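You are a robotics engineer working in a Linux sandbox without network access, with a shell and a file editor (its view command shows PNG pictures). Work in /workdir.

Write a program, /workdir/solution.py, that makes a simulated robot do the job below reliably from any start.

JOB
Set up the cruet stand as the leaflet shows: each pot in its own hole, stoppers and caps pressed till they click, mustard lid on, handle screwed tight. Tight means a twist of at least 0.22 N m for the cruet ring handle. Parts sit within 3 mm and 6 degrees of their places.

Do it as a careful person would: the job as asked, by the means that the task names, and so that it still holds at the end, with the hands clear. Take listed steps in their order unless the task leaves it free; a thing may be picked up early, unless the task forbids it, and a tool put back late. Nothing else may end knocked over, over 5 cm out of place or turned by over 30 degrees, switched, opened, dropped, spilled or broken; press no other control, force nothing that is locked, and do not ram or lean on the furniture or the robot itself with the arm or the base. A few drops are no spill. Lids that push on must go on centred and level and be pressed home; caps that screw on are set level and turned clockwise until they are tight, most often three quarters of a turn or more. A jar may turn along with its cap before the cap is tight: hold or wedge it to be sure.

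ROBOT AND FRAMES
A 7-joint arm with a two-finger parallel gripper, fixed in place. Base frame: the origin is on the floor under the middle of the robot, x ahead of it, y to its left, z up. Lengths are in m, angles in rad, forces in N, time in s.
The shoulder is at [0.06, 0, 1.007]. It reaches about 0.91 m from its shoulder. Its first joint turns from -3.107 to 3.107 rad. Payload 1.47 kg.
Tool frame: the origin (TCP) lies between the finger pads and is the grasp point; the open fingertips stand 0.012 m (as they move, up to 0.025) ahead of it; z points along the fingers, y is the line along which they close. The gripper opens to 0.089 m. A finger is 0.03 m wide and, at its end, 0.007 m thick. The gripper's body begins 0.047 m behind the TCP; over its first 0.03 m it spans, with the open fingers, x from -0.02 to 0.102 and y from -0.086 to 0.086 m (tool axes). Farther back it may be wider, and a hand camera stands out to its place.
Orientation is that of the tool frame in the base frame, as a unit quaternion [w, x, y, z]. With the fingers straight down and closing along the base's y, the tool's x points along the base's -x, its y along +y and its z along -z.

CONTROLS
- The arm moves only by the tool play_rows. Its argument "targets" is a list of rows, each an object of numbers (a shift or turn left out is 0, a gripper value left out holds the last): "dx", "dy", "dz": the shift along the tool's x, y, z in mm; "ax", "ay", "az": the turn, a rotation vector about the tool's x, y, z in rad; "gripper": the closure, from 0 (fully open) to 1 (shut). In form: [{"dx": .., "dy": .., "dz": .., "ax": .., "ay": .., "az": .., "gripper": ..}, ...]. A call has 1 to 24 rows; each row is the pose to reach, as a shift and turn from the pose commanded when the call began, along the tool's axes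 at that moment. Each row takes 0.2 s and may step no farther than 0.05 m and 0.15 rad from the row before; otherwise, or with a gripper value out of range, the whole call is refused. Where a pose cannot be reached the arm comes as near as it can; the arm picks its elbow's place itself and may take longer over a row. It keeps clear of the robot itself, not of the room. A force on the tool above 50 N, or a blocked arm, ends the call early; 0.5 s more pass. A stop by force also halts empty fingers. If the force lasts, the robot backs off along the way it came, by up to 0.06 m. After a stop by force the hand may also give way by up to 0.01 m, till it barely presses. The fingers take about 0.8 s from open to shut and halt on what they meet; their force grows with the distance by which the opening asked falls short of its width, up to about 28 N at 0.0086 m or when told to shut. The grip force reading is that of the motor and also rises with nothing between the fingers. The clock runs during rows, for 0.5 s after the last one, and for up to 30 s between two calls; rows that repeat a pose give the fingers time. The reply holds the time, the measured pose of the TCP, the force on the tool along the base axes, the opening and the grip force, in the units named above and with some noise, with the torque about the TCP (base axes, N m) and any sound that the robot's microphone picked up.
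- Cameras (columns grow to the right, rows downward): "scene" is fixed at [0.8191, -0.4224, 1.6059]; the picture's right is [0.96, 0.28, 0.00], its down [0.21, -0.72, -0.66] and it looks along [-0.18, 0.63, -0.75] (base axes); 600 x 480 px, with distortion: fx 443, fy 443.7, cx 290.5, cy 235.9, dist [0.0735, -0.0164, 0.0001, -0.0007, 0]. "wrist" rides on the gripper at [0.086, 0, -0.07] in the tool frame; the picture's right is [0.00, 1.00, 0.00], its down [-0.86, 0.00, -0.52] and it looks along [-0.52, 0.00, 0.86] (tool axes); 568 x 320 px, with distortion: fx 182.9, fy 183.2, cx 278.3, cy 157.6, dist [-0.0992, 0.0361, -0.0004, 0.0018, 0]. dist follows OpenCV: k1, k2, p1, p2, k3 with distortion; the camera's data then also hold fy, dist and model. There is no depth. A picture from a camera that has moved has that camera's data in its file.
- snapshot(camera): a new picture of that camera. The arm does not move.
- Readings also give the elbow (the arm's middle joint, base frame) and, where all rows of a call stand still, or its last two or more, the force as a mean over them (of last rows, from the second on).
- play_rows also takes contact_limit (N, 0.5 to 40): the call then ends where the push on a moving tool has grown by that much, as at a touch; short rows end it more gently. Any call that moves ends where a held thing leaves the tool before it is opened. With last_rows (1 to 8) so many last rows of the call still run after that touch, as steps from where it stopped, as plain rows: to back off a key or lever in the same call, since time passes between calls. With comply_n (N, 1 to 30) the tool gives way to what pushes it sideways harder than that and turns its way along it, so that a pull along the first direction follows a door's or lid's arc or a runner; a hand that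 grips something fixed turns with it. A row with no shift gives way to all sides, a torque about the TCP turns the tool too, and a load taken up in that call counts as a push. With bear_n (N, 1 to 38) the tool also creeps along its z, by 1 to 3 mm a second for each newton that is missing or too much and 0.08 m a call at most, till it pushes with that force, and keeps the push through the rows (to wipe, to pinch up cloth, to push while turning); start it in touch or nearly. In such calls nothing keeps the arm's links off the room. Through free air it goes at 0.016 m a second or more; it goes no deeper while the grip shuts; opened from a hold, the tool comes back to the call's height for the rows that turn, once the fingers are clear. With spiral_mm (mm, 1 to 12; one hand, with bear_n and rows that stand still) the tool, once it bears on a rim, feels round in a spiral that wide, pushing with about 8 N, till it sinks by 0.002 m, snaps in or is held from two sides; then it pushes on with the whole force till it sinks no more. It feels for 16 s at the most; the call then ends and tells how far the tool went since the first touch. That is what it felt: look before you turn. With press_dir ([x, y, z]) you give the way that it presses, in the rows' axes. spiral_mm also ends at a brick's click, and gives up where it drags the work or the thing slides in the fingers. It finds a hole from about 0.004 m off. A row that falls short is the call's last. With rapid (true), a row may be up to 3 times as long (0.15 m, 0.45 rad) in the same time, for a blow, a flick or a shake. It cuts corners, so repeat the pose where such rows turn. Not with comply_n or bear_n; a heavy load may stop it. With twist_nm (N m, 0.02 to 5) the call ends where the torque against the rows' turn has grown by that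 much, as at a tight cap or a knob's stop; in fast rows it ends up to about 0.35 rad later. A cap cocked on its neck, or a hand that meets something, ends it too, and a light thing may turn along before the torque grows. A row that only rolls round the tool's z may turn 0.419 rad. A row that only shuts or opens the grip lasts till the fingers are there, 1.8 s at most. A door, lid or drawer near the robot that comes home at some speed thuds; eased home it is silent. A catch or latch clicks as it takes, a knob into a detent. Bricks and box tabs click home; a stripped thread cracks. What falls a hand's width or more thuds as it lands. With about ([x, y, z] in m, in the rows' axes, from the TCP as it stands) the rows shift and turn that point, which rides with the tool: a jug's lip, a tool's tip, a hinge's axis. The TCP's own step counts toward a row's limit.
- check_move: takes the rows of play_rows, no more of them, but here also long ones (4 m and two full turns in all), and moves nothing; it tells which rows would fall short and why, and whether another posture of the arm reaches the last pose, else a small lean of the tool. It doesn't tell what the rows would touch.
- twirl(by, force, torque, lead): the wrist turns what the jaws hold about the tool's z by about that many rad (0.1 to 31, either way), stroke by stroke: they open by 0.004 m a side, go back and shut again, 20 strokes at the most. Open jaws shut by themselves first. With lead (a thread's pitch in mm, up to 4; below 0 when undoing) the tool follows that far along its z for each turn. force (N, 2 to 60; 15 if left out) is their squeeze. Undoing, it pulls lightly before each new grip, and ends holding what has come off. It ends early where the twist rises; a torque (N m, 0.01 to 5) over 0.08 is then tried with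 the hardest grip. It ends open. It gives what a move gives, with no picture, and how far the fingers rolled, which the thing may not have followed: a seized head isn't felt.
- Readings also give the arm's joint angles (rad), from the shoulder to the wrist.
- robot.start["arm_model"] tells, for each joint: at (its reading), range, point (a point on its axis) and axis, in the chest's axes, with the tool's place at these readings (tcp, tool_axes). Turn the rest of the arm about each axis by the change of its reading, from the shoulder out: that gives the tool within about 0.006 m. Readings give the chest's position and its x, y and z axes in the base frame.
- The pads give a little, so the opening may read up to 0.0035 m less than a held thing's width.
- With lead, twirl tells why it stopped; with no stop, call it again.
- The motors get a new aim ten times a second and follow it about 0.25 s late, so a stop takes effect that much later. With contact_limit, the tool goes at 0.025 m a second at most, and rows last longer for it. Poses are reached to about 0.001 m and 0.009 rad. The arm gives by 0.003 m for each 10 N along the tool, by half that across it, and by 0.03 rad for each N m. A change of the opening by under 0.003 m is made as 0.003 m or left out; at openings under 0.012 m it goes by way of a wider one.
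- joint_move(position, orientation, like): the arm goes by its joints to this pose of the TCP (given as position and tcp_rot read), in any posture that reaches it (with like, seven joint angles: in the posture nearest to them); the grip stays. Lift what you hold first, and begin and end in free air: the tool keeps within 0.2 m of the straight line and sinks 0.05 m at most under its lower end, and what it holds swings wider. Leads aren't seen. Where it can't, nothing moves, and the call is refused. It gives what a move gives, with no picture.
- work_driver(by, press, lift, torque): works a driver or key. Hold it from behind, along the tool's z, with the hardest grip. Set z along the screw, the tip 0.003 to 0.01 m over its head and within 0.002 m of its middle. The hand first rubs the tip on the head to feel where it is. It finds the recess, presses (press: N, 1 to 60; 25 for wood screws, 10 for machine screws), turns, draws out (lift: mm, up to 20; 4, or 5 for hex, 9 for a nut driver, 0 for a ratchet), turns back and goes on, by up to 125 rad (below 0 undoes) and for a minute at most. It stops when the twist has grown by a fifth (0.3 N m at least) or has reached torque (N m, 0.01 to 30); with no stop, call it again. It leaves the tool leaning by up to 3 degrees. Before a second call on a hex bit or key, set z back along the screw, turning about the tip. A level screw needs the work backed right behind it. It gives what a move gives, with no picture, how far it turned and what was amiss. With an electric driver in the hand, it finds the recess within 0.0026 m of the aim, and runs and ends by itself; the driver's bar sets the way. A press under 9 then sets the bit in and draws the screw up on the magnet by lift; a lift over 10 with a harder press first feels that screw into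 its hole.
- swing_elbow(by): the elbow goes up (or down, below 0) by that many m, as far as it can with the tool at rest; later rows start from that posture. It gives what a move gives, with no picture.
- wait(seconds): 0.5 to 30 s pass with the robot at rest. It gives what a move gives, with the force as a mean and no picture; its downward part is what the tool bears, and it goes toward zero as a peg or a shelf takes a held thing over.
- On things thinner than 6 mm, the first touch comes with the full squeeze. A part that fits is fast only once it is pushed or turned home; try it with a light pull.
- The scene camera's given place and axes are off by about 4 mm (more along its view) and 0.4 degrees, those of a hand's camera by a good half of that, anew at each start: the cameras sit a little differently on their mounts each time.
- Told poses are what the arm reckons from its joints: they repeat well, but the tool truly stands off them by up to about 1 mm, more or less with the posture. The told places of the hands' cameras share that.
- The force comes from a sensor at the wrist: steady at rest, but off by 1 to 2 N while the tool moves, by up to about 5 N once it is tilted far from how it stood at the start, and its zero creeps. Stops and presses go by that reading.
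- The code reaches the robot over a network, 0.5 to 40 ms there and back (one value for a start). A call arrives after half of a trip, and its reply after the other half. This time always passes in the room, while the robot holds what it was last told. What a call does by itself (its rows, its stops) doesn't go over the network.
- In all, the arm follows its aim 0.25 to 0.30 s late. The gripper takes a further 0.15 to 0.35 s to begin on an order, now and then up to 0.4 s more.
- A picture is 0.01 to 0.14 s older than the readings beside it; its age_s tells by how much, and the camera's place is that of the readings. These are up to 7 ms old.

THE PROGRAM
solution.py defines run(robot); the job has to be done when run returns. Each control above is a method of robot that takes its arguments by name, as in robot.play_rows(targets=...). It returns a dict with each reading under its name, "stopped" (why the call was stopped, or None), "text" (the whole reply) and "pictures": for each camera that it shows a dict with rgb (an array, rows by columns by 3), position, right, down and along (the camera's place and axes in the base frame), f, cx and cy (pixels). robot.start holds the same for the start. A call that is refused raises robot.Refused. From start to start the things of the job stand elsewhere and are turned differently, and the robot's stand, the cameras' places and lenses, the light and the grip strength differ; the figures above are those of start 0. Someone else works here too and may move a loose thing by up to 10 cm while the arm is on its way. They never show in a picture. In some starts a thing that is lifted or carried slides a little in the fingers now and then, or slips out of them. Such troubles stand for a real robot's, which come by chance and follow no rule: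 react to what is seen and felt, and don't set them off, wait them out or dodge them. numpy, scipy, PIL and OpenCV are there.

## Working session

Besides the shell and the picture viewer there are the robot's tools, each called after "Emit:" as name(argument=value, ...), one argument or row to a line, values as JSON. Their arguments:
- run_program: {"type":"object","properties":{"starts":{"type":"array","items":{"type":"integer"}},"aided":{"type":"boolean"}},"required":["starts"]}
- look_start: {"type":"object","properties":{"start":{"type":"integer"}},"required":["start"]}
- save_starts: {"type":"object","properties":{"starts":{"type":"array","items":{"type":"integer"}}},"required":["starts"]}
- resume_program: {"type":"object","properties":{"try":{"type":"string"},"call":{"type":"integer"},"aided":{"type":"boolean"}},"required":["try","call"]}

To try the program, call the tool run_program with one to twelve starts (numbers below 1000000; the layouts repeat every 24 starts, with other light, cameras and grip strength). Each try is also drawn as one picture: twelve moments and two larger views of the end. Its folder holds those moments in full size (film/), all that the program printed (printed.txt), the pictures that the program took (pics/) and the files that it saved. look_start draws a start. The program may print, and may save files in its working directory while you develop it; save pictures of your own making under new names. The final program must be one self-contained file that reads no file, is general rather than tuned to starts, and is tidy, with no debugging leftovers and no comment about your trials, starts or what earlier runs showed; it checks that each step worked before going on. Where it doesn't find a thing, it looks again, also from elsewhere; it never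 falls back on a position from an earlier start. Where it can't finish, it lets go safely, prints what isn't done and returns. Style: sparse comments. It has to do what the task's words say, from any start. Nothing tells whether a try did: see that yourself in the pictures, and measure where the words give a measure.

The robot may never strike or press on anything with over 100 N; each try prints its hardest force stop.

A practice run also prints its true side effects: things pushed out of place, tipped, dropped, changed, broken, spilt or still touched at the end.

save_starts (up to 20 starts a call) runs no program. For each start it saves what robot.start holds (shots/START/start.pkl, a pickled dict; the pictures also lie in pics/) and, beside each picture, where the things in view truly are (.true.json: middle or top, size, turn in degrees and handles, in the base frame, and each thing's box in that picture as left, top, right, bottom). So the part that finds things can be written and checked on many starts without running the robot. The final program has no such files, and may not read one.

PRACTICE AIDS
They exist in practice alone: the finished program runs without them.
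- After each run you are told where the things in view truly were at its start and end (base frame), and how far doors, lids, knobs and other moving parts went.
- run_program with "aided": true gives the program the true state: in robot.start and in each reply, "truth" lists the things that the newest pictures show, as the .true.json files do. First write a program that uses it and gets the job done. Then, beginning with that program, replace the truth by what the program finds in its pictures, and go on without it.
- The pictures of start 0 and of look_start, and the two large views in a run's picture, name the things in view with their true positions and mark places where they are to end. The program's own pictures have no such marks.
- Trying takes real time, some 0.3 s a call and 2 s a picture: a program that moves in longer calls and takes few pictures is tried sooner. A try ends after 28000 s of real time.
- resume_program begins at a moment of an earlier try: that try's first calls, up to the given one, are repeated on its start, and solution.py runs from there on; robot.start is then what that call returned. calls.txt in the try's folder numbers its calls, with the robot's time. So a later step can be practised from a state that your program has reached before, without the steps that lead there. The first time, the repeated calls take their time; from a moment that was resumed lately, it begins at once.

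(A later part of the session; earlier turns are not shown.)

Emit:
run_program(
  starts=[372,373,374,375,376,377,378,379,380,381,382,383],
  aided=true,
)

```text
start 372: the program ran to its end; ended at 1375 s after 957 calls; force stops 0; side effects: none; picture: runs/031_start372/film.png
truly, at the start (base frame, m): cruet stand foot middle [0.605, 0.348, 0.789], turned -44.0 degrees; cruet spacer sleeve middle [0.739, -0.073, 0.758], turned 68.0 degrees; cruet gallery plate middle [0.817, 0.13, 0.77], turned 135.0 degrees; stoneware oil cruet middle [0.57, 0.64, 0.763], turned -53.0 degrees; stoneware vinegar cruet middle [0.269, 0.761, 0.763], turned 38.0 degrees; china salt pot middle [0.297, 0.542, 0.78], turned -136.0 degrees; china pepper pot middle [0.22, 0.661, 0.756], turned 42.0 degrees; stoneware mustard pot middle [0.685, 0.085, 0.775], turned 170.0 degrees; mustard pot lid middle [0.509, 0.193, 0.754], turned -14.0 degrees; cruet stopper middle [0.278, 0.423, 0.762], turned 30.0 degrees; cruet stopper middle [0.368, 0.371, 0.762], turned -129.0 degrees; shaker cap middle [0.213, 0.555, 0.757], turned -136.0 degrees; shaker cap middle [0.51, 0.492, 0.755], turned -148.0 degrees; cruet ring handle middle [0.674, 0.174, 0.757], turned 113.0 degrees; cruet pot board middle [0.35, 0.537, 0.751], turned -46.0 degrees
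truly, at the end (base frame, m): cruet stand foot middle [0.603, 0.347, 0.789], turned -44.0 degrees; cruet gallery plate middle [0.603, 0.346, 0.805], turned -44.0 degrees; stoneware oil cruet middle [0.583, 0.409, 0.819], turned 98.0 degrees; stoneware vinegar cruet middle [0.667, 0.329, 0.819], turned -121.0 degrees; china salt pot middle [0.532, 0.366, 0.794], turned 151.0 degrees; china pepper pot middle [0.627, 0.276, 0.794], turned -5.0 degrees; stoneware mustard pot middle [0.578, 0.32, 0.789], turned 36.0 degrees; mustard pot lid middle [0.578, 0.32, 0.823], turned -149.0 degrees; cruet stopper middle [0.583, 0.409, 0.879], turned 134.0 degrees; cruet stopper middle [0.667, 0.329, 0.879], turned -121.0 degrees; shaker cap middle [0.627, 0.276, 0.827], turned 46.0 degrees; shaker cap middle [0.532, 0.366, 0.827], turned -90.0 degrees; cruet ring handle middle [0.603, 0.347, 0.883], turned 92.0 degrees; cruet pot board middle [0.35, 0.537, 0.751], turned -46.0 degrees
done

start 373: the program ran to its end; ended at 1501 s after 1039 calls; force stops 0; side effects: none; picture: runs/031_start373/film.png
truly, at the start (base frame, m): cruet stand foot middle [0.494, 0.249, 0.789], turned -53.0 degrees; cruet spacer sleeve middle [0.766, -0.031, 0.762], turned 100.0 degrees; cruet gallery plate middle [0.681, 0.066, 0.771], turned -45.0 degrees; stoneware oil cruet middle [0.314, 0.564, 0.805], turned 46.0 degrees; stoneware vinegar cruet middle [0.376, 0.492, 0.805], turned -7.0 degrees; china salt pot middle [0.203, 0.328, 0.78], turned -59.0 degrees; china pepper pot middle [0.145, 0.368, 0.78], turned 79.0 degrees; stoneware mustard pot middle [0.605, -0.086, 0.775], turned -1.0 degrees; mustard pot lid middle [0.546, -0.034, 0.762], turned -45.0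 degrees; cruet stopper middle [0.181, 0.473, 0.762], turned -50.0 degrees; cruet stopper middle [0.301, 0.281, 0.754], turned 46.0 degrees; shaker cap middle [0.146, 0.548, 0.757], turned -70.0 degrees; shaker cap middle [0.348, 0.328, 0.749], turned 21.0 degrees; cruet ring handle middle [0.438, 0.019, 0.754], turned -82.0 degrees; cruet pot board middle [0.234, 0.455, 0.751], turned -52.0 degrees; cruet gallery board middle [0.64, 0.025, 0.75], turned -45.0 degrees
truly, at the end (base frame, m): cruet stand foot middle [0.494, 0.249, 0.789], turned -53.0 degrees; cruet gallery plate middle [0.492, 0.248, 0.805], turned -53.0 degrees; stoneware oil cruet middle [0.483, 0.314, 0.819], turned 67.0 degrees; stoneware vinegar cruet middle [0.553, 0.221, 0.819], turned 59.0 degrees; china salt pot middle [0.425, 0.279, 0.794], turned -171.0 degrees; china pepper pot middle [0.505, 0.174, 0.794], turned 29.0 degrees; stoneware mustard pot middle [0.463, 0.226, 0.789], turned 6.0 degrees; mustard pot lid middle [0.462, 0.225, 0.823], turned -75.0 degrees; cruet stopper middle [0.553, 0.221, 0.879], turned 125.0 degrees; cruet stopper middle [0.483, 0.314, 0.879], turned -146.0 degrees; shaker cap middle [0.505, 0.174, 0.827], turned -160.0 degrees; shaker cap middle [0.425, 0.279, 0.827], turned -87.0 degrees; cruet ring handle middle [0.494, 0.249, 0.883], turned 73.0 degrees; cruet pot board middle [0.234, 0.455, 0.751], turned -52.0 degrees
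done

start 374: the program ran to its end; ended at 1122 s after 795 calls; force stops 0; side effects: none; picture: runs/031_start374/film.png
truly, at the start (base frame, m): cruet stand foot middle [0.591, 0.277, 0.789], turned -51.0 degrees; cruet spacer sleeve middle [0.756, -0.115, 0.762], turned 150.0 degrees; cruet gallery plate middle [0.787, 0.101, 0.771], turned -45.0 degrees; stoneware oil cruet middle [0.327, 0.624, 0.805], turned 170.0 degrees; stoneware vinegar cruet middle [0.374, 0.539, 0.805], turned -105.0 degrees; china salt pot middle [0.307, 0.464, 0.78], turned -63.0 degrees; china pepper pot middle [0.385, 0.371, 0.78], turned -45.0 degrees; stoneware mustard pot middle [0.879, -0.078, 0.76], turned 50.0 degrees; mustard pot lid middle [0.652, 0.001, 0.762], turned -45.0 degrees; cruet stopper middle [0.354, 0.405, 0.762], turned -110.0 degrees; cruet stopper middle [0.296, 0.54, 0.762], turned 138.0 degrees; shaker cap middle [0.199, 0.393, 0.754], turned -58.0 degrees; shaker cap middle [0.456, 0.397, 0.757], turned -59.0 degrees; cruet ring handle middle [0.562, 0.043, 0.754], turned -42.0 degrees; cruet pot board middle [0.343, 0.463, 0.751], turned -45.0 degrees
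truly, at the end (base frame, m): cruet stand foot middle [0.591, 0.277, 0.789], turned -51.0 degrees; cruet gallery plate middle [0.59, 0.277, 0.805], turned -52.0 degrees; stoneware oil cruet middle [0.578, 0.342, 0.819], turned -17.0 degrees; stoneware vinegar cruet middle [0.651, 0.251, 0.819], turned -96.0 degrees; china salt pot middle [0.522, 0.306, 0.794], turned 106.0 degrees; china pepper pot middle [0.604, 0.204, 0.794], turned -74.0 degrees; stoneware mustard pot middle [0.562, 0.254, 0.789], turned 101.0 degrees; mustard pot lid middle [0.561, 0.254, 0.823], turned 113.0 degrees; cruet stopper middle [0.578, 0.342, 0.879], turned 146.0 degrees; cruet stopper middle [0.651, 0.251, 0.879], turned -27.0 degrees; shaker cap middle [0.522, 0.306, 0.827], turned 91.0 degrees; shaker cap middle [0.604, 0.204, 0.827], turned -73.0 degrees; cruet ring handle middle [0.591, 0.277, 0.883], turned 124.0 degrees; cruet pot board middle [0.343, 0.463, 0.751], turned -45.0 degrees
done

start 375: the program ran to its end; ended at 1273 s after 890 calls; force stops 0; side effects: none; picture: runs/031_start375/film.png
truly, at the start (base frame, m): cruet stand foot middle [0.481, 0.401, 0.789], turned -63.0 degrees; cruet spacer sleeve middle [0.734, 0.021, 0.753], turned -134.0 degrees; cruet gallery plate middle [0.726, 0.192, 0.77], turned 133.0 degrees; stoneware oil cruet middle [0.304, 0.706, 0.805], turned -105.0 degrees; stoneware vinegar cruet middle [0.369, 0.602, 0.805], turned 75.0 degrees; china salt pot middle [0.176, 0.672, 0.78], turned 95.0 degrees; china pepper pot middle [0.24, 0.505, 0.78], turned 177.0 degrees; stoneware mustard pot middle [0.655, 0.059, 0.775], turned -55.0 degrees; mustard pot lid middle [0.389, 0.195, 0.754], turned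 -85.0 degrees; cruet stopper middle [0.218, 0.438, 0.762], turned 137.0 degrees; cruet stopper middle [0.036, 0.654, 0.752], turned -142.0 degrees; shaker cap middle [0.132, 0.62, 0.757], turned 43.0 degrees; shaker cap middle [0.321, 0.526, 0.757], turned -51.0 degrees; cruet ring handle middle [0.502, 0.091, 0.755], turned 30.0 degrees; cruet pot board middle [0.247, 0.567, 0.751], turned -47.0 degrees
truly, at the end (base frame, m): cruet stand foot middle [0.481, 0.401, 0.789], turned -63.0 degrees; cruet gallery plate middle [0.48, 0.4, 0.805], turned -63.0 degrees; stoneware oil cruet middle [0.482, 0.465, 0.819], turned 173.0 degrees; stoneware vinegar cruet middle [0.534, 0.361, 0.819], turned -43.0 degrees; china salt pot middle [0.42, 0.443, 0.794], turned -177.0 degrees; china pepper pot middle [0.478, 0.325, 0.794], turned -9.0 degrees; stoneware mustard pot middle [0.447, 0.383, 0.789], turned -69.0 degrees; mustard pot lid middle [0.447, 0.384, 0.823], turned 140.0 degrees; cruet stopper middle [0.534, 0.361, 0.879], turned -133.0 degrees; cruet stopper middle [0.482, 0.465, 0.879], turned 134.0 degrees; shaker cap middle [0.478, 0.325, 0.827], turned 132.0 degrees; shaker cap middle [0.42, 0.443, 0.827], turned -85.0 degrees; cruet ring handle middle [0.481, 0.401, 0.883], turned -111.0 degrees; cruet gallery board middle [0.641, 0.159, 0.75], turned -44.0 degrees; cruet stand leaflet middle [0.821, 0.395, 0.873], turned -47.0 degrees
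done

start 376: the program ran to its end; ended at 1895 s after 1220 calls; force stops 0; side effects: none; picture: runs/031_start376/film.png
truly, at the start (base frame, m): cruet stand foot middle [0.452, 0.345, 0.789], turned -43.0 degrees; cruet spacer sleeve middle [0.57, -0.051, 0.754], turned -78.0 degrees; cruet gallery plate middle [0.649, 0.181, 0.771], turned -44.0 degrees; stoneware oil cruet middle [0.413, 0.6, 0.797], turned -161.0 degrees; stoneware vinegar cruet middle [0.306, 0.614, 0.805], turned 43.0 degrees; china salt pot middle [0.055, 0.525, 0.78], turned -93.0 degrees; china pepper pot middle [0.327, 0.397, 0.767], turned -120.0 degrees; stoneware mustard pot middle [0.563, 0.119, 0.775], turned -58.0 degrees; mustard pot lid middle [0.339, 0.186, 0.754], turned 33.0 degrees; cruet stopper middle [0.343, 0.487, 0.762], turned 85.0 degrees; cruet stopper middle [0.061, 0.644, 0.754], turned 128.0 degrees; shaker cap middle [0.168, 0.362, 0.755], turned -44.0 degrees; shaker cap middle [0.173, 0.488, 0.757], turned 87.0 degrees; cruet ring handle middle [0.475, 0.087, 0.754], turned -164.0 degrees; cruet pot board middle [0.202, 0.534, 0.751], turned -45.0 degrees
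truly, at the end (base frame, m): cruet stand foot middle [0.45, 0.344, 0.789], turned -43.0 degrees; cruet gallery plate middle [0.449, 0.343, 0.805], turned -43.0 degrees; stoneware oil cruet middle [0.427, 0.405, 0.819], turned 172.0 degrees; stoneware vinegar cruet middle [0.514, 0.327, 0.819], turned -136.0 degrees; china salt pot middle [0.377, 0.362, 0.794], turned -92.0 degrees; china pepper pot middle [0.475, 0.272, 0.794], turned -51.0 degrees; stoneware mustard pot middle [0.424, 0.316, 0.789], turned 3.0 degrees; mustard pot lid middle [0.424, 0.316, 0.823], turned -10.0 degrees; cruet stopper middle [0.514, 0.327, 0.879], turned -5.0 degrees; cruet stopper middle [0.427, 0.405, 0.879], turned 138.0 degrees; shaker cap middle [0.377, 0.362, 0.827], turned 131.0 degrees; shaker cap middle [0.475, 0.272, 0.827], turned 3.0 degrees
stopped too many troubles ['the handle on the gallery']

start 377: the program ran to its end; ended at 1875 s after 1203 calls; force stops 0; side effects: cr cap0 on the floor; picture: runs/031_start377/film.png
truly, at the start (base frame, m): cruet stand foot middle [0.484, 0.46, 0.789], turned -132.0 degrees; cruet spacer sleeve middle [0.651, 0.047, 0.762], turned 152.0 degrees; cruet gallery plate middle [0.711, 0.246, 0.771], turned -45.0 degrees; stoneware oil cruet middle [0.224, 0.711, 0.805], turned 163.0 degrees; stoneware vinegar cruet middle [0.392, 0.653, 0.805], turned 140.0 degrees; china salt pot middle [0.469, 0.575, 0.77], turned -139.0 degrees; china pepper pot middle [0.235, 0.43, 0.78], turned 86.0 degrees; stoneware mustard pot middle [0.644, 0.116, 0.775], turned -140.0 degrees; mustard pot lid middle [0.494, 0.169, 0.759], turned -131.0 degrees; cruet stopper middle [0.176, 0.613, 0.762], turned -63.0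 degrees; cruet stopper middle [0.108, 0.612, 0.762], turned -62.0 degrees; shaker cap middle [0.15, 0.515, 0.757], turned -146.0 degrees; shaker cap middle [0.313, 0.522, 0.757], turned -174.0 degrees; cruet ring handle middle [0.544, 0.126, 0.754], turned 84.0 degrees; cruet pot board middle [0.259, 0.601, 0.751], turned -46.0 degrees
truly, at the end (base frame, m): cruet stand foot middle [0.484, 0.46, 0.789], turned -132.0 degrees; cruet gallery plate middle [0.483, 0.461, 0.805], turned -130.0 degrees; stoneware oil cruet middle [0.224, 0.711, 0.805], turned 163.0 degrees; stoneware vinegar cruet middle [0.392, 0.653, 0.805], turned 140.0 degrees; china salt pot middle [0.5, 0.533, 0.794], turned -180.0 degrees; china pepper pot middle [0.413, 0.432, 0.794], turned -104.0 degrees; stoneware mustard pot middle [0.454, 0.485, 0.789], turned -120.0 degrees; mustard pot lid middle [0.454, 0.486, 0.823], turned -26.0 degrees; cruet stopper middle [0.176, 0.613, 0.762], turned -63.0 degrees; cruet stopper middle [0.108, 0.612, 0.762], turned -62.0 degrees; shaker cap middle [0.413, 0.432, 0.827], turned 172.0 degrees; cruet ring handle middle [0.544, 0.127, 0.754], turned 83.0 degrees; cruet pot board middle [0.259, 0.601, 0.751], turned -46.0 degrees; cruet gallery board middle [0.67, 0.204, 0.75], turned -45.0 degrees
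stopped too many troubles ['the cap on the salt', 'the vinegar on the gallery', 'the oil on the gallery', 'the stopper on the vinegar', 'the stopper on the oil', 'the handle on the gallery']

start 378: the program ran to its end; ended at 1337 s after 808 calls; force stops 0; side effects: none; picture: runs/031_start378/film.png
truly, at the start (base frame, m): cruet stand foot middle [0.498, 0.397, 0.789], turned -49.0 degrees; cruet spacer sleeve middle [0.606, 0.005, 0.762], turned 38.0 degrees; cruet gallery plate middle [0.68, 0.201, 0.771], turned -45.0 degrees; stoneware oil cruet middle [0.312, 0.779, 0.763], turned 134.0 degrees; stoneware vinegar cruet middle [0.425, 0.689, 0.763], turned -38.0 degrees; china salt pot middle [0.335, 0.506, 0.78], turned -147.0 degrees; china pepper pot middle [0.127, 0.521, 0.78], turned -139.0 degrees; stoneware mustard pot middle [0.665, -0.03, 0.771], turned 23.0 degrees; mustard pot lid middle [0.553, 0.144, 0.762], turned -40.0 degrees; cruet stopper middle [0.198, 0.485, 0.762], turned 43.0 degrees; cruet stopper middle [0.451, 0.539, 0.754], turned 126.0 degrees; shaker cap middle [0.194, 0.575, 0.757], turned 103.0 degrees; shaker cap middle [0.15, 0.665, 0.757], turned -125.0 degrees; cruet ring handle middle [0.478, 0.199, 0.754], turned 11.0 degrees; cruet gallery board middle [0.638, 0.159, 0.75], turned -45.0 degrees
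truly, at the end (base frame, m): cruet stand foot middle [0.521, 0.437, 0.789], turned -50.0 degrees; cruet gallery plate middle [0.52, 0.436, 0.805], turned -50.0 degrees; stoneware oil cruet middle [0.312, 0.779, 0.763], turned 134.0 degrees; stoneware vinegar cruet middle [0.54, 0.747, 0.764], turned 30.0 degrees; china salt pot middle [0.451, 0.464, 0.794], turned -43.0 degrees; china pepper pot middle [0.536, 0.364, 0.794], turned -99.0 degrees; stoneware mustard pot middle [0.492, 0.413, 0.789], turned -130.0 degrees; mustard pot lid middle [0.492, 0.413, 0.823], turned 86.0 degrees; cruet stopper middle [0.198, 0.485, 0.762], turned 43.0 degrees; cruet stopper middle [0.451, 0.539, 0.754], turned 126.0 degrees; shaker cap middle [0.536, 0.364, 0.827], turned 142.0 degrees; shaker cap middle [0.451, 0.464, 0.827], turned -52.0 degrees; cruet ring handle middle [0.364, 0.314, 0.803], turned 12.0 degrees; cruet pot board middle [0.233, 0.562, 0.751], turned -42.0 degrees
stopped too many troubles ['the vinegar on the gallery', 'the oil on the gallery', 'the stopper on the vinegar', 'the stopper on the oil', 'the handle on the gallery']

start 379: the program ran to its end; ended at 1712 s after 1099 calls; force stops 0; side effects: cr oil on the floor; picture: runs/031_start379/film.png
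truly, at the start (base frame, m): cruet stand foot middle [0.598, 0.312, 0.789], turned -48.0 degrees; cruet spacer sleeve middle [0.783, -0.097, 0.762], turned 67.0 degrees; cruet gallery plate middle [0.811, 0.064, 0.771], turned -49.0 degrees; stoneware oil cruet middle [0.392, 0.58, 0.805], turned -78.0 degrees; stoneware vinegar cruet middle [0.544, 0.59, 0.763], turned -41.0 degrees; china salt pot middle [0.526, 0.414, 0.768], turned -130.0 degrees; china pepper pot middle [0.355, 0.288, 0.78], turned -108.0 degrees; stoneware mustard pot middle [0.739, -0.026, 0.775], turned -49.0 degrees; mustard pot lid middle [0.628, 0.096, 0.759], turned -41.0 degrees; cruet stopper middle [0.31, 0.533, 0.762], turned -54.0 degrees; cruet stopper middle [0.258, 0.585, 0.754], turned 150.0 degrees; shaker cap middle [0.185, 0.433, 0.757], turned -134.0 degrees; shaker cap middle [0.421, 0.415, 0.757], turned 99.0 degrees; cruet ring handle middle [0.583, 0.015, 0.754], turned 2.0 degrees
truly, at the end (base frame, m): cruet stand foot middle [0.624, 0.336, 0.789], turned -48.0 degrees; cruet gallery plate middle [0.623, 0.335, 0.805], turned -48.0 degrees; stoneware oil cruet middle [0.562, 0.201, 0.024], turned -13.0 degrees; stoneware vinegar cruet middle [0.686, 0.312, 0.819], turned -45.0 degrees; china salt pot middle [0.553, 0.36, 0.794], turned 38.0 degrees; china pepper pot middle [0.642, 0.263, 0.794], turned -154.0 degrees; stoneware mustard pot middle [0.595, 0.309, 0.789], turned 41.0 degrees; mustard pot lid middle [0.595, 0.309, 0.823], turned -160.0 degrees; cruet stopper middle [0.31, 0.533, 0.762], turned -54.0 degrees; cruet stopper middle [0.258, 0.585, 0.754], turned 150.0 degrees; shaker cap middle [0.642, 0.263, 0.827], turned 138.0 degrees; shaker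 cap middle [0.553, 0.36, 0.827], turned 163.0 degrees; cruet ring handle middle [0.583, 0.015, 0.754], turned 2.0 degrees
stopped too many troubles ['the oil on the gallery', 'the stopper on the vinegar', 'the stopper on the oil', 'the handle on the gallery']

start 380: the program ran to its end; ended at 1074 s after 774 calls; force stops 0; side effects: none; picture: runs/031_start380/film.png
truly, at the start (base frame, m): cruet stand foot middle [0.562, 0.343, 0.789], turned -42.0 degrees; cruet spacer sleeve middle [0.665, 0.049, 0.762], turned 116.0 degrees; cruet gallery plate middle [0.739, 0.136, 0.771], turned -44.0 degrees; stoneware oil cruet middle [0.223, 0.723, 0.763], turned 46.0 degrees; stoneware vinegar cruet middle [0.443, 0.5, 0.805], turned 107.0 degrees; china salt pot middle [0.371, 0.423, 0.78], turned -171.0 degrees; china pepper pot middle [0.285, 0.368, 0.78], turned 159.0 degrees; stoneware mustard pot middle [0.717, -0.108, 0.771], turned -132.0 degrees; mustard pot lid middle [0.625, 0.097, 0.762], turned 79.0 degrees; cruet stopper middle [0.17, 0.469, 0.762], turned -113.0 degrees; cruet stopper middle [0.258, 0.453, 0.762], turned 3.0 degrees; shaker cap middle [0.121, 0.497, 0.755], turned -81.0 degrees; shaker cap middle [0.151, 0.548, 0.754], turned -133.0 degrees; cruet ring handle middle [0.547, 0.125, 0.754], turned 104.0 degrees; cruet gallery board middle [0.698, 0.095, 0.75], turned -44.0 degrees
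truly, at the end (base frame, m): cruet stand foot middle [0.562, 0.343, 0.789], turned -42.0 degrees; cruet gallery plate middle [0.561, 0.342, 0.805], turned -42.0 degrees; stoneware oil cruet middle [0.54, 0.404, 0.819], turned -108.0 degrees; stoneware vinegar cruet middle [0.625, 0.326, 0.819], turned -147.0 degrees; china salt pot middle [0.489, 0.36, 0.794], turned 70.0 degrees; china pepper pot middle [0.587, 0.272, 0.794], turned -95.0 degrees; stoneware mustard pot middle [0.537, 0.314, 0.789], turned 121.0 degrees; mustard pot lid middle [0.536, 0.314, 0.823], turned 169.0 degrees; cruet stopper middle [0.625, 0.326, 0.879], turned -49.0 degrees; cruet stopper middle [0.54, 0.404, 0.879], turned 18.0 degrees; shaker cap middle [0.489, 0.36, 0.827], turned 148.0 degrees; shaker cap middle [0.587, 0.272, 0.827], turned 128.0 degrees; cruet ring handle middle [0.562, 0.343, 0.883], turned 92.0 degrees; cruet pot board middle [0.308, 0.498, 0.751], turned -45.0 degrees
done

start 381: the program ran to its end; ended at 1255 s after 854 calls; force stops 0; side effects: none; picture: runs/031_start381/film.png
truly, at the start (base frame, m): cruet stand foot middle [0.406, 0.311, 0.789], turned 37.0 degrees; cruet spacer sleeve middle [0.536, -0.113, 0.753], turned -51.0 degrees; cruet gallery plate middle [0.648, 0.113, 0.77], turned -57.0 degrees; stoneware oil cruet middle [0.335, 0.617, 0.797], turned 137.0 degrees; stoneware vinegar cruet middle [0.042, 0.67, 0.763], turned -131.0 degrees; china salt pot middle [-0.017, 0.563, 0.757], turned 44.0 degrees; china pepper pot middle [0.249, 0.436, 0.78], turned 111.0 degrees; stoneware mustard pot middle [0.57, -0.024, 0.775], turned -127.0 degrees; mustard pot lid middle [0.521, 0.195, 0.762], turned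 -135.0 degrees; cruet stopper middle [0.357, 0.501, 0.762], turned -26.0 degrees; cruet stopper middle [0.076, 0.467, 0.762], turned 20.0 degrees; shaker cap middle [-0.017, 0.467, 0.754], turned -169.0 degrees; shaker cap middle [0.212, 0.399, 0.757], turned -132.0 degrees; cruet ring handle middle [0.57, 0.243, 0.756], turned -103.0 degrees; cruet pot board middle [0.166, 0.498, 0.751], turned -45.0 degrees
truly, at the end (base frame, m): cruet stand foot middle [0.402, 0.308, 0.789], turned 37.0 degrees; cruet gallery plate middle [0.403, 0.307, 0.805], turned 36.0 degrees; stoneware oil cruet middle [0.338, 0.299, 0.819], turned 60.0 degrees; stoneware vinegar cruet middle [0.432, 0.368, 0.819], turned -9.0 degrees; china salt pot middle [0.37, 0.241, 0.794], turned 10.0 degrees; china pepper pot middle [0.477, 0.319, 0.794], turned -54.0 degrees; stoneware mustard pot middle [0.426, 0.278, 0.789], turned -30.0 degrees; mustard pot lid middle [0.425, 0.278, 0.823], turned -39.0 degrees; cruet stopper middle [0.338, 0.299, 0.879], turned -9.0 degrees; cruet stopper middle [0.432, 0.368, 0.879], turned 11.0 degrees; shaker cap middle [0.477, 0.319, 0.827], turned 14.0 degrees; shaker cap middle [0.37, 0.241, 0.827], turned 72.0 degrees; cruet ring handle middle [0.402, 0.308, 0.883], turned 160.0 degrees; cruet gallery board middle [0.57, 0.088, 0.75], turned -44.0 degrees; cruet stand leaflet middle [0.74, 0.321, 0.873], turned -43.0 degrees
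done

start 382: the program ran to its end; ended at 1118 s after 772 calls; force stops 0; side effects: none; picture: runs/031_start382/film.png
truly, at the start (base frame, m): cruet stand foot middle [0.448, 0.371, 0.789], turned -43.0 degrees; cruet spacer sleeve middle [0.535, -0.018, 0.754], turned -145.0 degrees; cruet gallery plate middle [0.723, 0.108, 0.766], turned 146.0 degrees; stoneware oil cruet middle [0.143, 0.703, 0.797], turned -134.0 degrees; stoneware vinegar cruet middle [0.401, 0.585, 0.797], turned -171.0 degrees; china salt pot middle [0.144, 0.544, 0.78], turned 148.0 degrees; china pepper pot middle [0.227, 0.398, 0.78], turned -158.0 degrees; stoneware mustard pot middle [0.672, -0.072, 0.76], turned 45.0 degrees; mustard pot lid middle [0.33, 0.217, 0.754], turned 110.0 degrees; cruet stopper middle [0.29, 0.458, 0.762], turned -147.0 degrees; cruet stopper middle [0.003, 0.587, 0.754], turned -48.0 degrees; shaker cap middle [0.353, 0.487, 0.756], turned 158.0 degrees; shaker cap middle [0.083, 0.486, 0.757], turned 96.0 degrees; cruet ring handle middle [0.414, 0.097, 0.749], turned 17.0 degrees; cruet pot board middle [0.202, 0.534, 0.751], turned -45.0 degrees; cruet gallery board middle [0.605, 0.131, 0.75], turned -45.0 degrees
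truly, at the end (base frame, m): cruet stand foot middle [0.449, 0.372, 0.789], turned -43.0 degrees; cruet gallery plate middle [0.448, 0.37, 0.805], turned -44.0 degrees; stoneware oil cruet middle [0.428, 0.432, 0.819], turned -146.0 degrees; stoneware vinegar cruet middle [0.512, 0.353, 0.819], turned 14.0 degrees; china salt pot middle [0.376, 0.39, 0.794], turned 93.0 degrees; china pepper pot middle [0.473, 0.301, 0.794], turned 128.0 degrees; stoneware mustard pot middle [0.423, 0.343, 0.789], turned 98.0 degrees; mustard pot lid middle [0.423, 0.343, 0.823], turned 60.0 degrees; cruet stopper middle [0.428, 0.432, 0.879], turned 168.0 degrees; cruet stopper middle [0.512, 0.353, 0.879], turned 117.0 degrees; shaker cap middle [0.376, 0.39, 0.827], turned -144.0 degrees; shaker cap middle [0.473, 0.301, 0.827], turned -129.0 degrees; cruet ring handle middle [0.449, 0.372, 0.883], turned 157.0 degrees; cruet pot board middle [0.202, 0.534, 0.751], turned -45.0 degrees
done

start 383: the program ran to its end; ended at 816 s after 554 calls; force stops 0; side effects: none; picture: runs/031_start383/film.png
truly, at the start (base frame, m): cruet stand foot middle [0.559, 0.177, 0.789], turned -47.0 degrees; cruet spacer sleeve middle [0.703, -0.144, 0.762], turned 39.0 degrees; cruet gallery plate middle [0.822, -0.064, 0.766], turned 120.0 degrees; stoneware oil cruet middle [0.364, 0.589, 0.764], turned -45.0 degrees; stoneware vinegar cruet middle [0.45, 0.371, 0.805], turned -144.0 degrees; china salt pot middle [0.232, 0.456, 0.78], turned -72.0 degrees; china pepper pot middle [0.377, 0.308, 0.78], turned -96.0 degrees; stoneware mustard pot middle [0.749, -0.228, 0.771], turned 54.0 degrees; mustard pot lid middle [0.605, -0.065, 0.762], turned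 100.0 degrees; cruet stopper middle [0.306, 0.301, 0.762], turned 20.0 degrees; cruet stopper middle [0.366, 0.129, 0.752], turned -134.0 degrees; shaker cap middle [0.277, 0.241, 0.757], turned 127.0 degrees; shaker cap middle [0.121, 0.375, 0.755], turned 165.0 degrees; cruet ring handle middle [0.453, 0.058, 0.749], turned -58.0 degrees
truly, at the end (base frame, m): cruet stand foot middle [0.559, 0.177, 0.789], turned -47.0 degrees; cruet gallery plate middle [0.558, 0.176, 0.805], turned -50.0 degrees; stoneware oil cruet middle [0.641, 0.839, 0.764], turned -108.0 degrees; stoneware vinegar cruet middle [0.62, 0.151, 0.819], turned -123.0 degrees; china salt pot middle [0.489, 0.204, 0.794], turned 159.0 degrees; china pepper pot middle [0.575, 0.104, 0.794], turned 100.0 degrees; stoneware mustard pot middle [0.531, 0.151, 0.789], turned 134.0 degrees; mustard pot lid middle [0.531, 0.151, 0.823], turned -5.0 degrees; cruet stopper middle [0.306, 0.301, 0.762], turned 20.0 degrees; cruet stopper middle [0.366, 0.129, 0.752], turned -134.0 degrees; shaker cap middle [0.575, 0.104, 0.827], turned -110.0 degrees; shaker cap middle [0.489, 0.204, 0.827], turned 60.0 degrees; cruet ring handle middle [0.453, 0.058, 0.749], turned -58.0 degrees; cruet gallery board middle [0.711, -0.046, 0.75], turned -45.0 degrees; cruet pot board middle [0.299, 0.352, 0.751], turned -45.0 degrees; cruet stand leaflet middle [0.879, 0.177, 0.873], turned -43.0 degrees
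stopped there is no place to look from ['the oil on the gallery', 'the stopper on the vinegar', 'the stopper on the oil', 'the handle on the gallery']
```

```bash
cd /workdir/dev; tail -3 /tmp/train11.txt; cat /tmp/l2.txt | tail -3; ls -la ../nets; wc -l p*.py
```

```text
2000 loss 0.3906 edge 0.3065 316s
3000 loss 0.4000 edge 0.3099 480s
4000 loss 0.3968 edge 0.3085 663s
 94s
030_start371 362 [ 1.6 -1.1  6.7] [-1.3  0.5  5.5] med 0.38 y0 0.6 sd 0.7 cap/21 0.71 salt/90 0.80 cap/112 0.14
 261s
total 171392
drwxr-xr-x  2 agent agent      4096 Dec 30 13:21 .
drwxr-xr-x 10 agent agent      4096 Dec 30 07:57 ..
-rw-r--r--  1 agent agent   1603327 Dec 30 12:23 current.pkl
-rw-r--r--  1 agent agent   7576629 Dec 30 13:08 hard.pkl
-rw-r--r--  1 agent agent   2833833 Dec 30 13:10 index.pkl
-rw-r--r--  1 agent agent       432 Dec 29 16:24 n1.log
-rw-r--r--  1 agent agent    757178 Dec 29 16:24 n1.pkl
-rw-r--r--  1 agent agent   1603327 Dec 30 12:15 n10.pkl
-rw-r--r--  1 agent agent   1603327 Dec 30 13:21 n11.pkl
-rw-r--r--  1 agent agent       636 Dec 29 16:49 n2.log
-rw-r--r--  1 agent agent    757178 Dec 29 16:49 n2.pkl
-rw-r--r--  1 agent agent      1709 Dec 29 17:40 n3.log
-rw-r--r--  1 agent agent    757178 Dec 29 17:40 n3.pkl
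-rw-r--r--  1 agent agent      1136 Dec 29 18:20 n4.log
-rw-r--r--  1 agent agent    757178 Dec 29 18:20 n4.pkl
-rw-r--r--  1 agent agent      1004 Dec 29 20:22 n5.log
-rw-r--r--  1 agent agent    757178 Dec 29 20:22 n5.pkl
-rw-r--r--  1 agent agent      2147 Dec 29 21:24 n6.log
-rw-r--r--  1 agent agent    757178 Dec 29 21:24 n6.pkl
-rw-r--r--  1 agent agent      1148 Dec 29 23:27 n7.log
-rw-r--r--  1 agent agent    757178 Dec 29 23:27 n7.pkl
-rw-r--r--  1 agent agent      2579 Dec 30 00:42 n8.log
-rw-r--r--  1 agent agent    757178 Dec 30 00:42 n8.pkl
-rw-r--r--  1 agent agent      2911 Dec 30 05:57 n9.log
-rw-r--r--  1 agent agent   1603327 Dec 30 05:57 n9.pkl
-rw-r--r--  1 agent agent   7346316 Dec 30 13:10 set.pkl
-rw-r--r--  1 agent agent 145214367 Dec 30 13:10 sprites.pkl
  153 p1_base.py
  172 p2_shapes.py
  232 p3_arm.py
  126 p4_view.py
  293 p5_fit.py
  281 p6_eyes.py
  273 p7_plan.py
  442 p8_job.py
 1972 total
```

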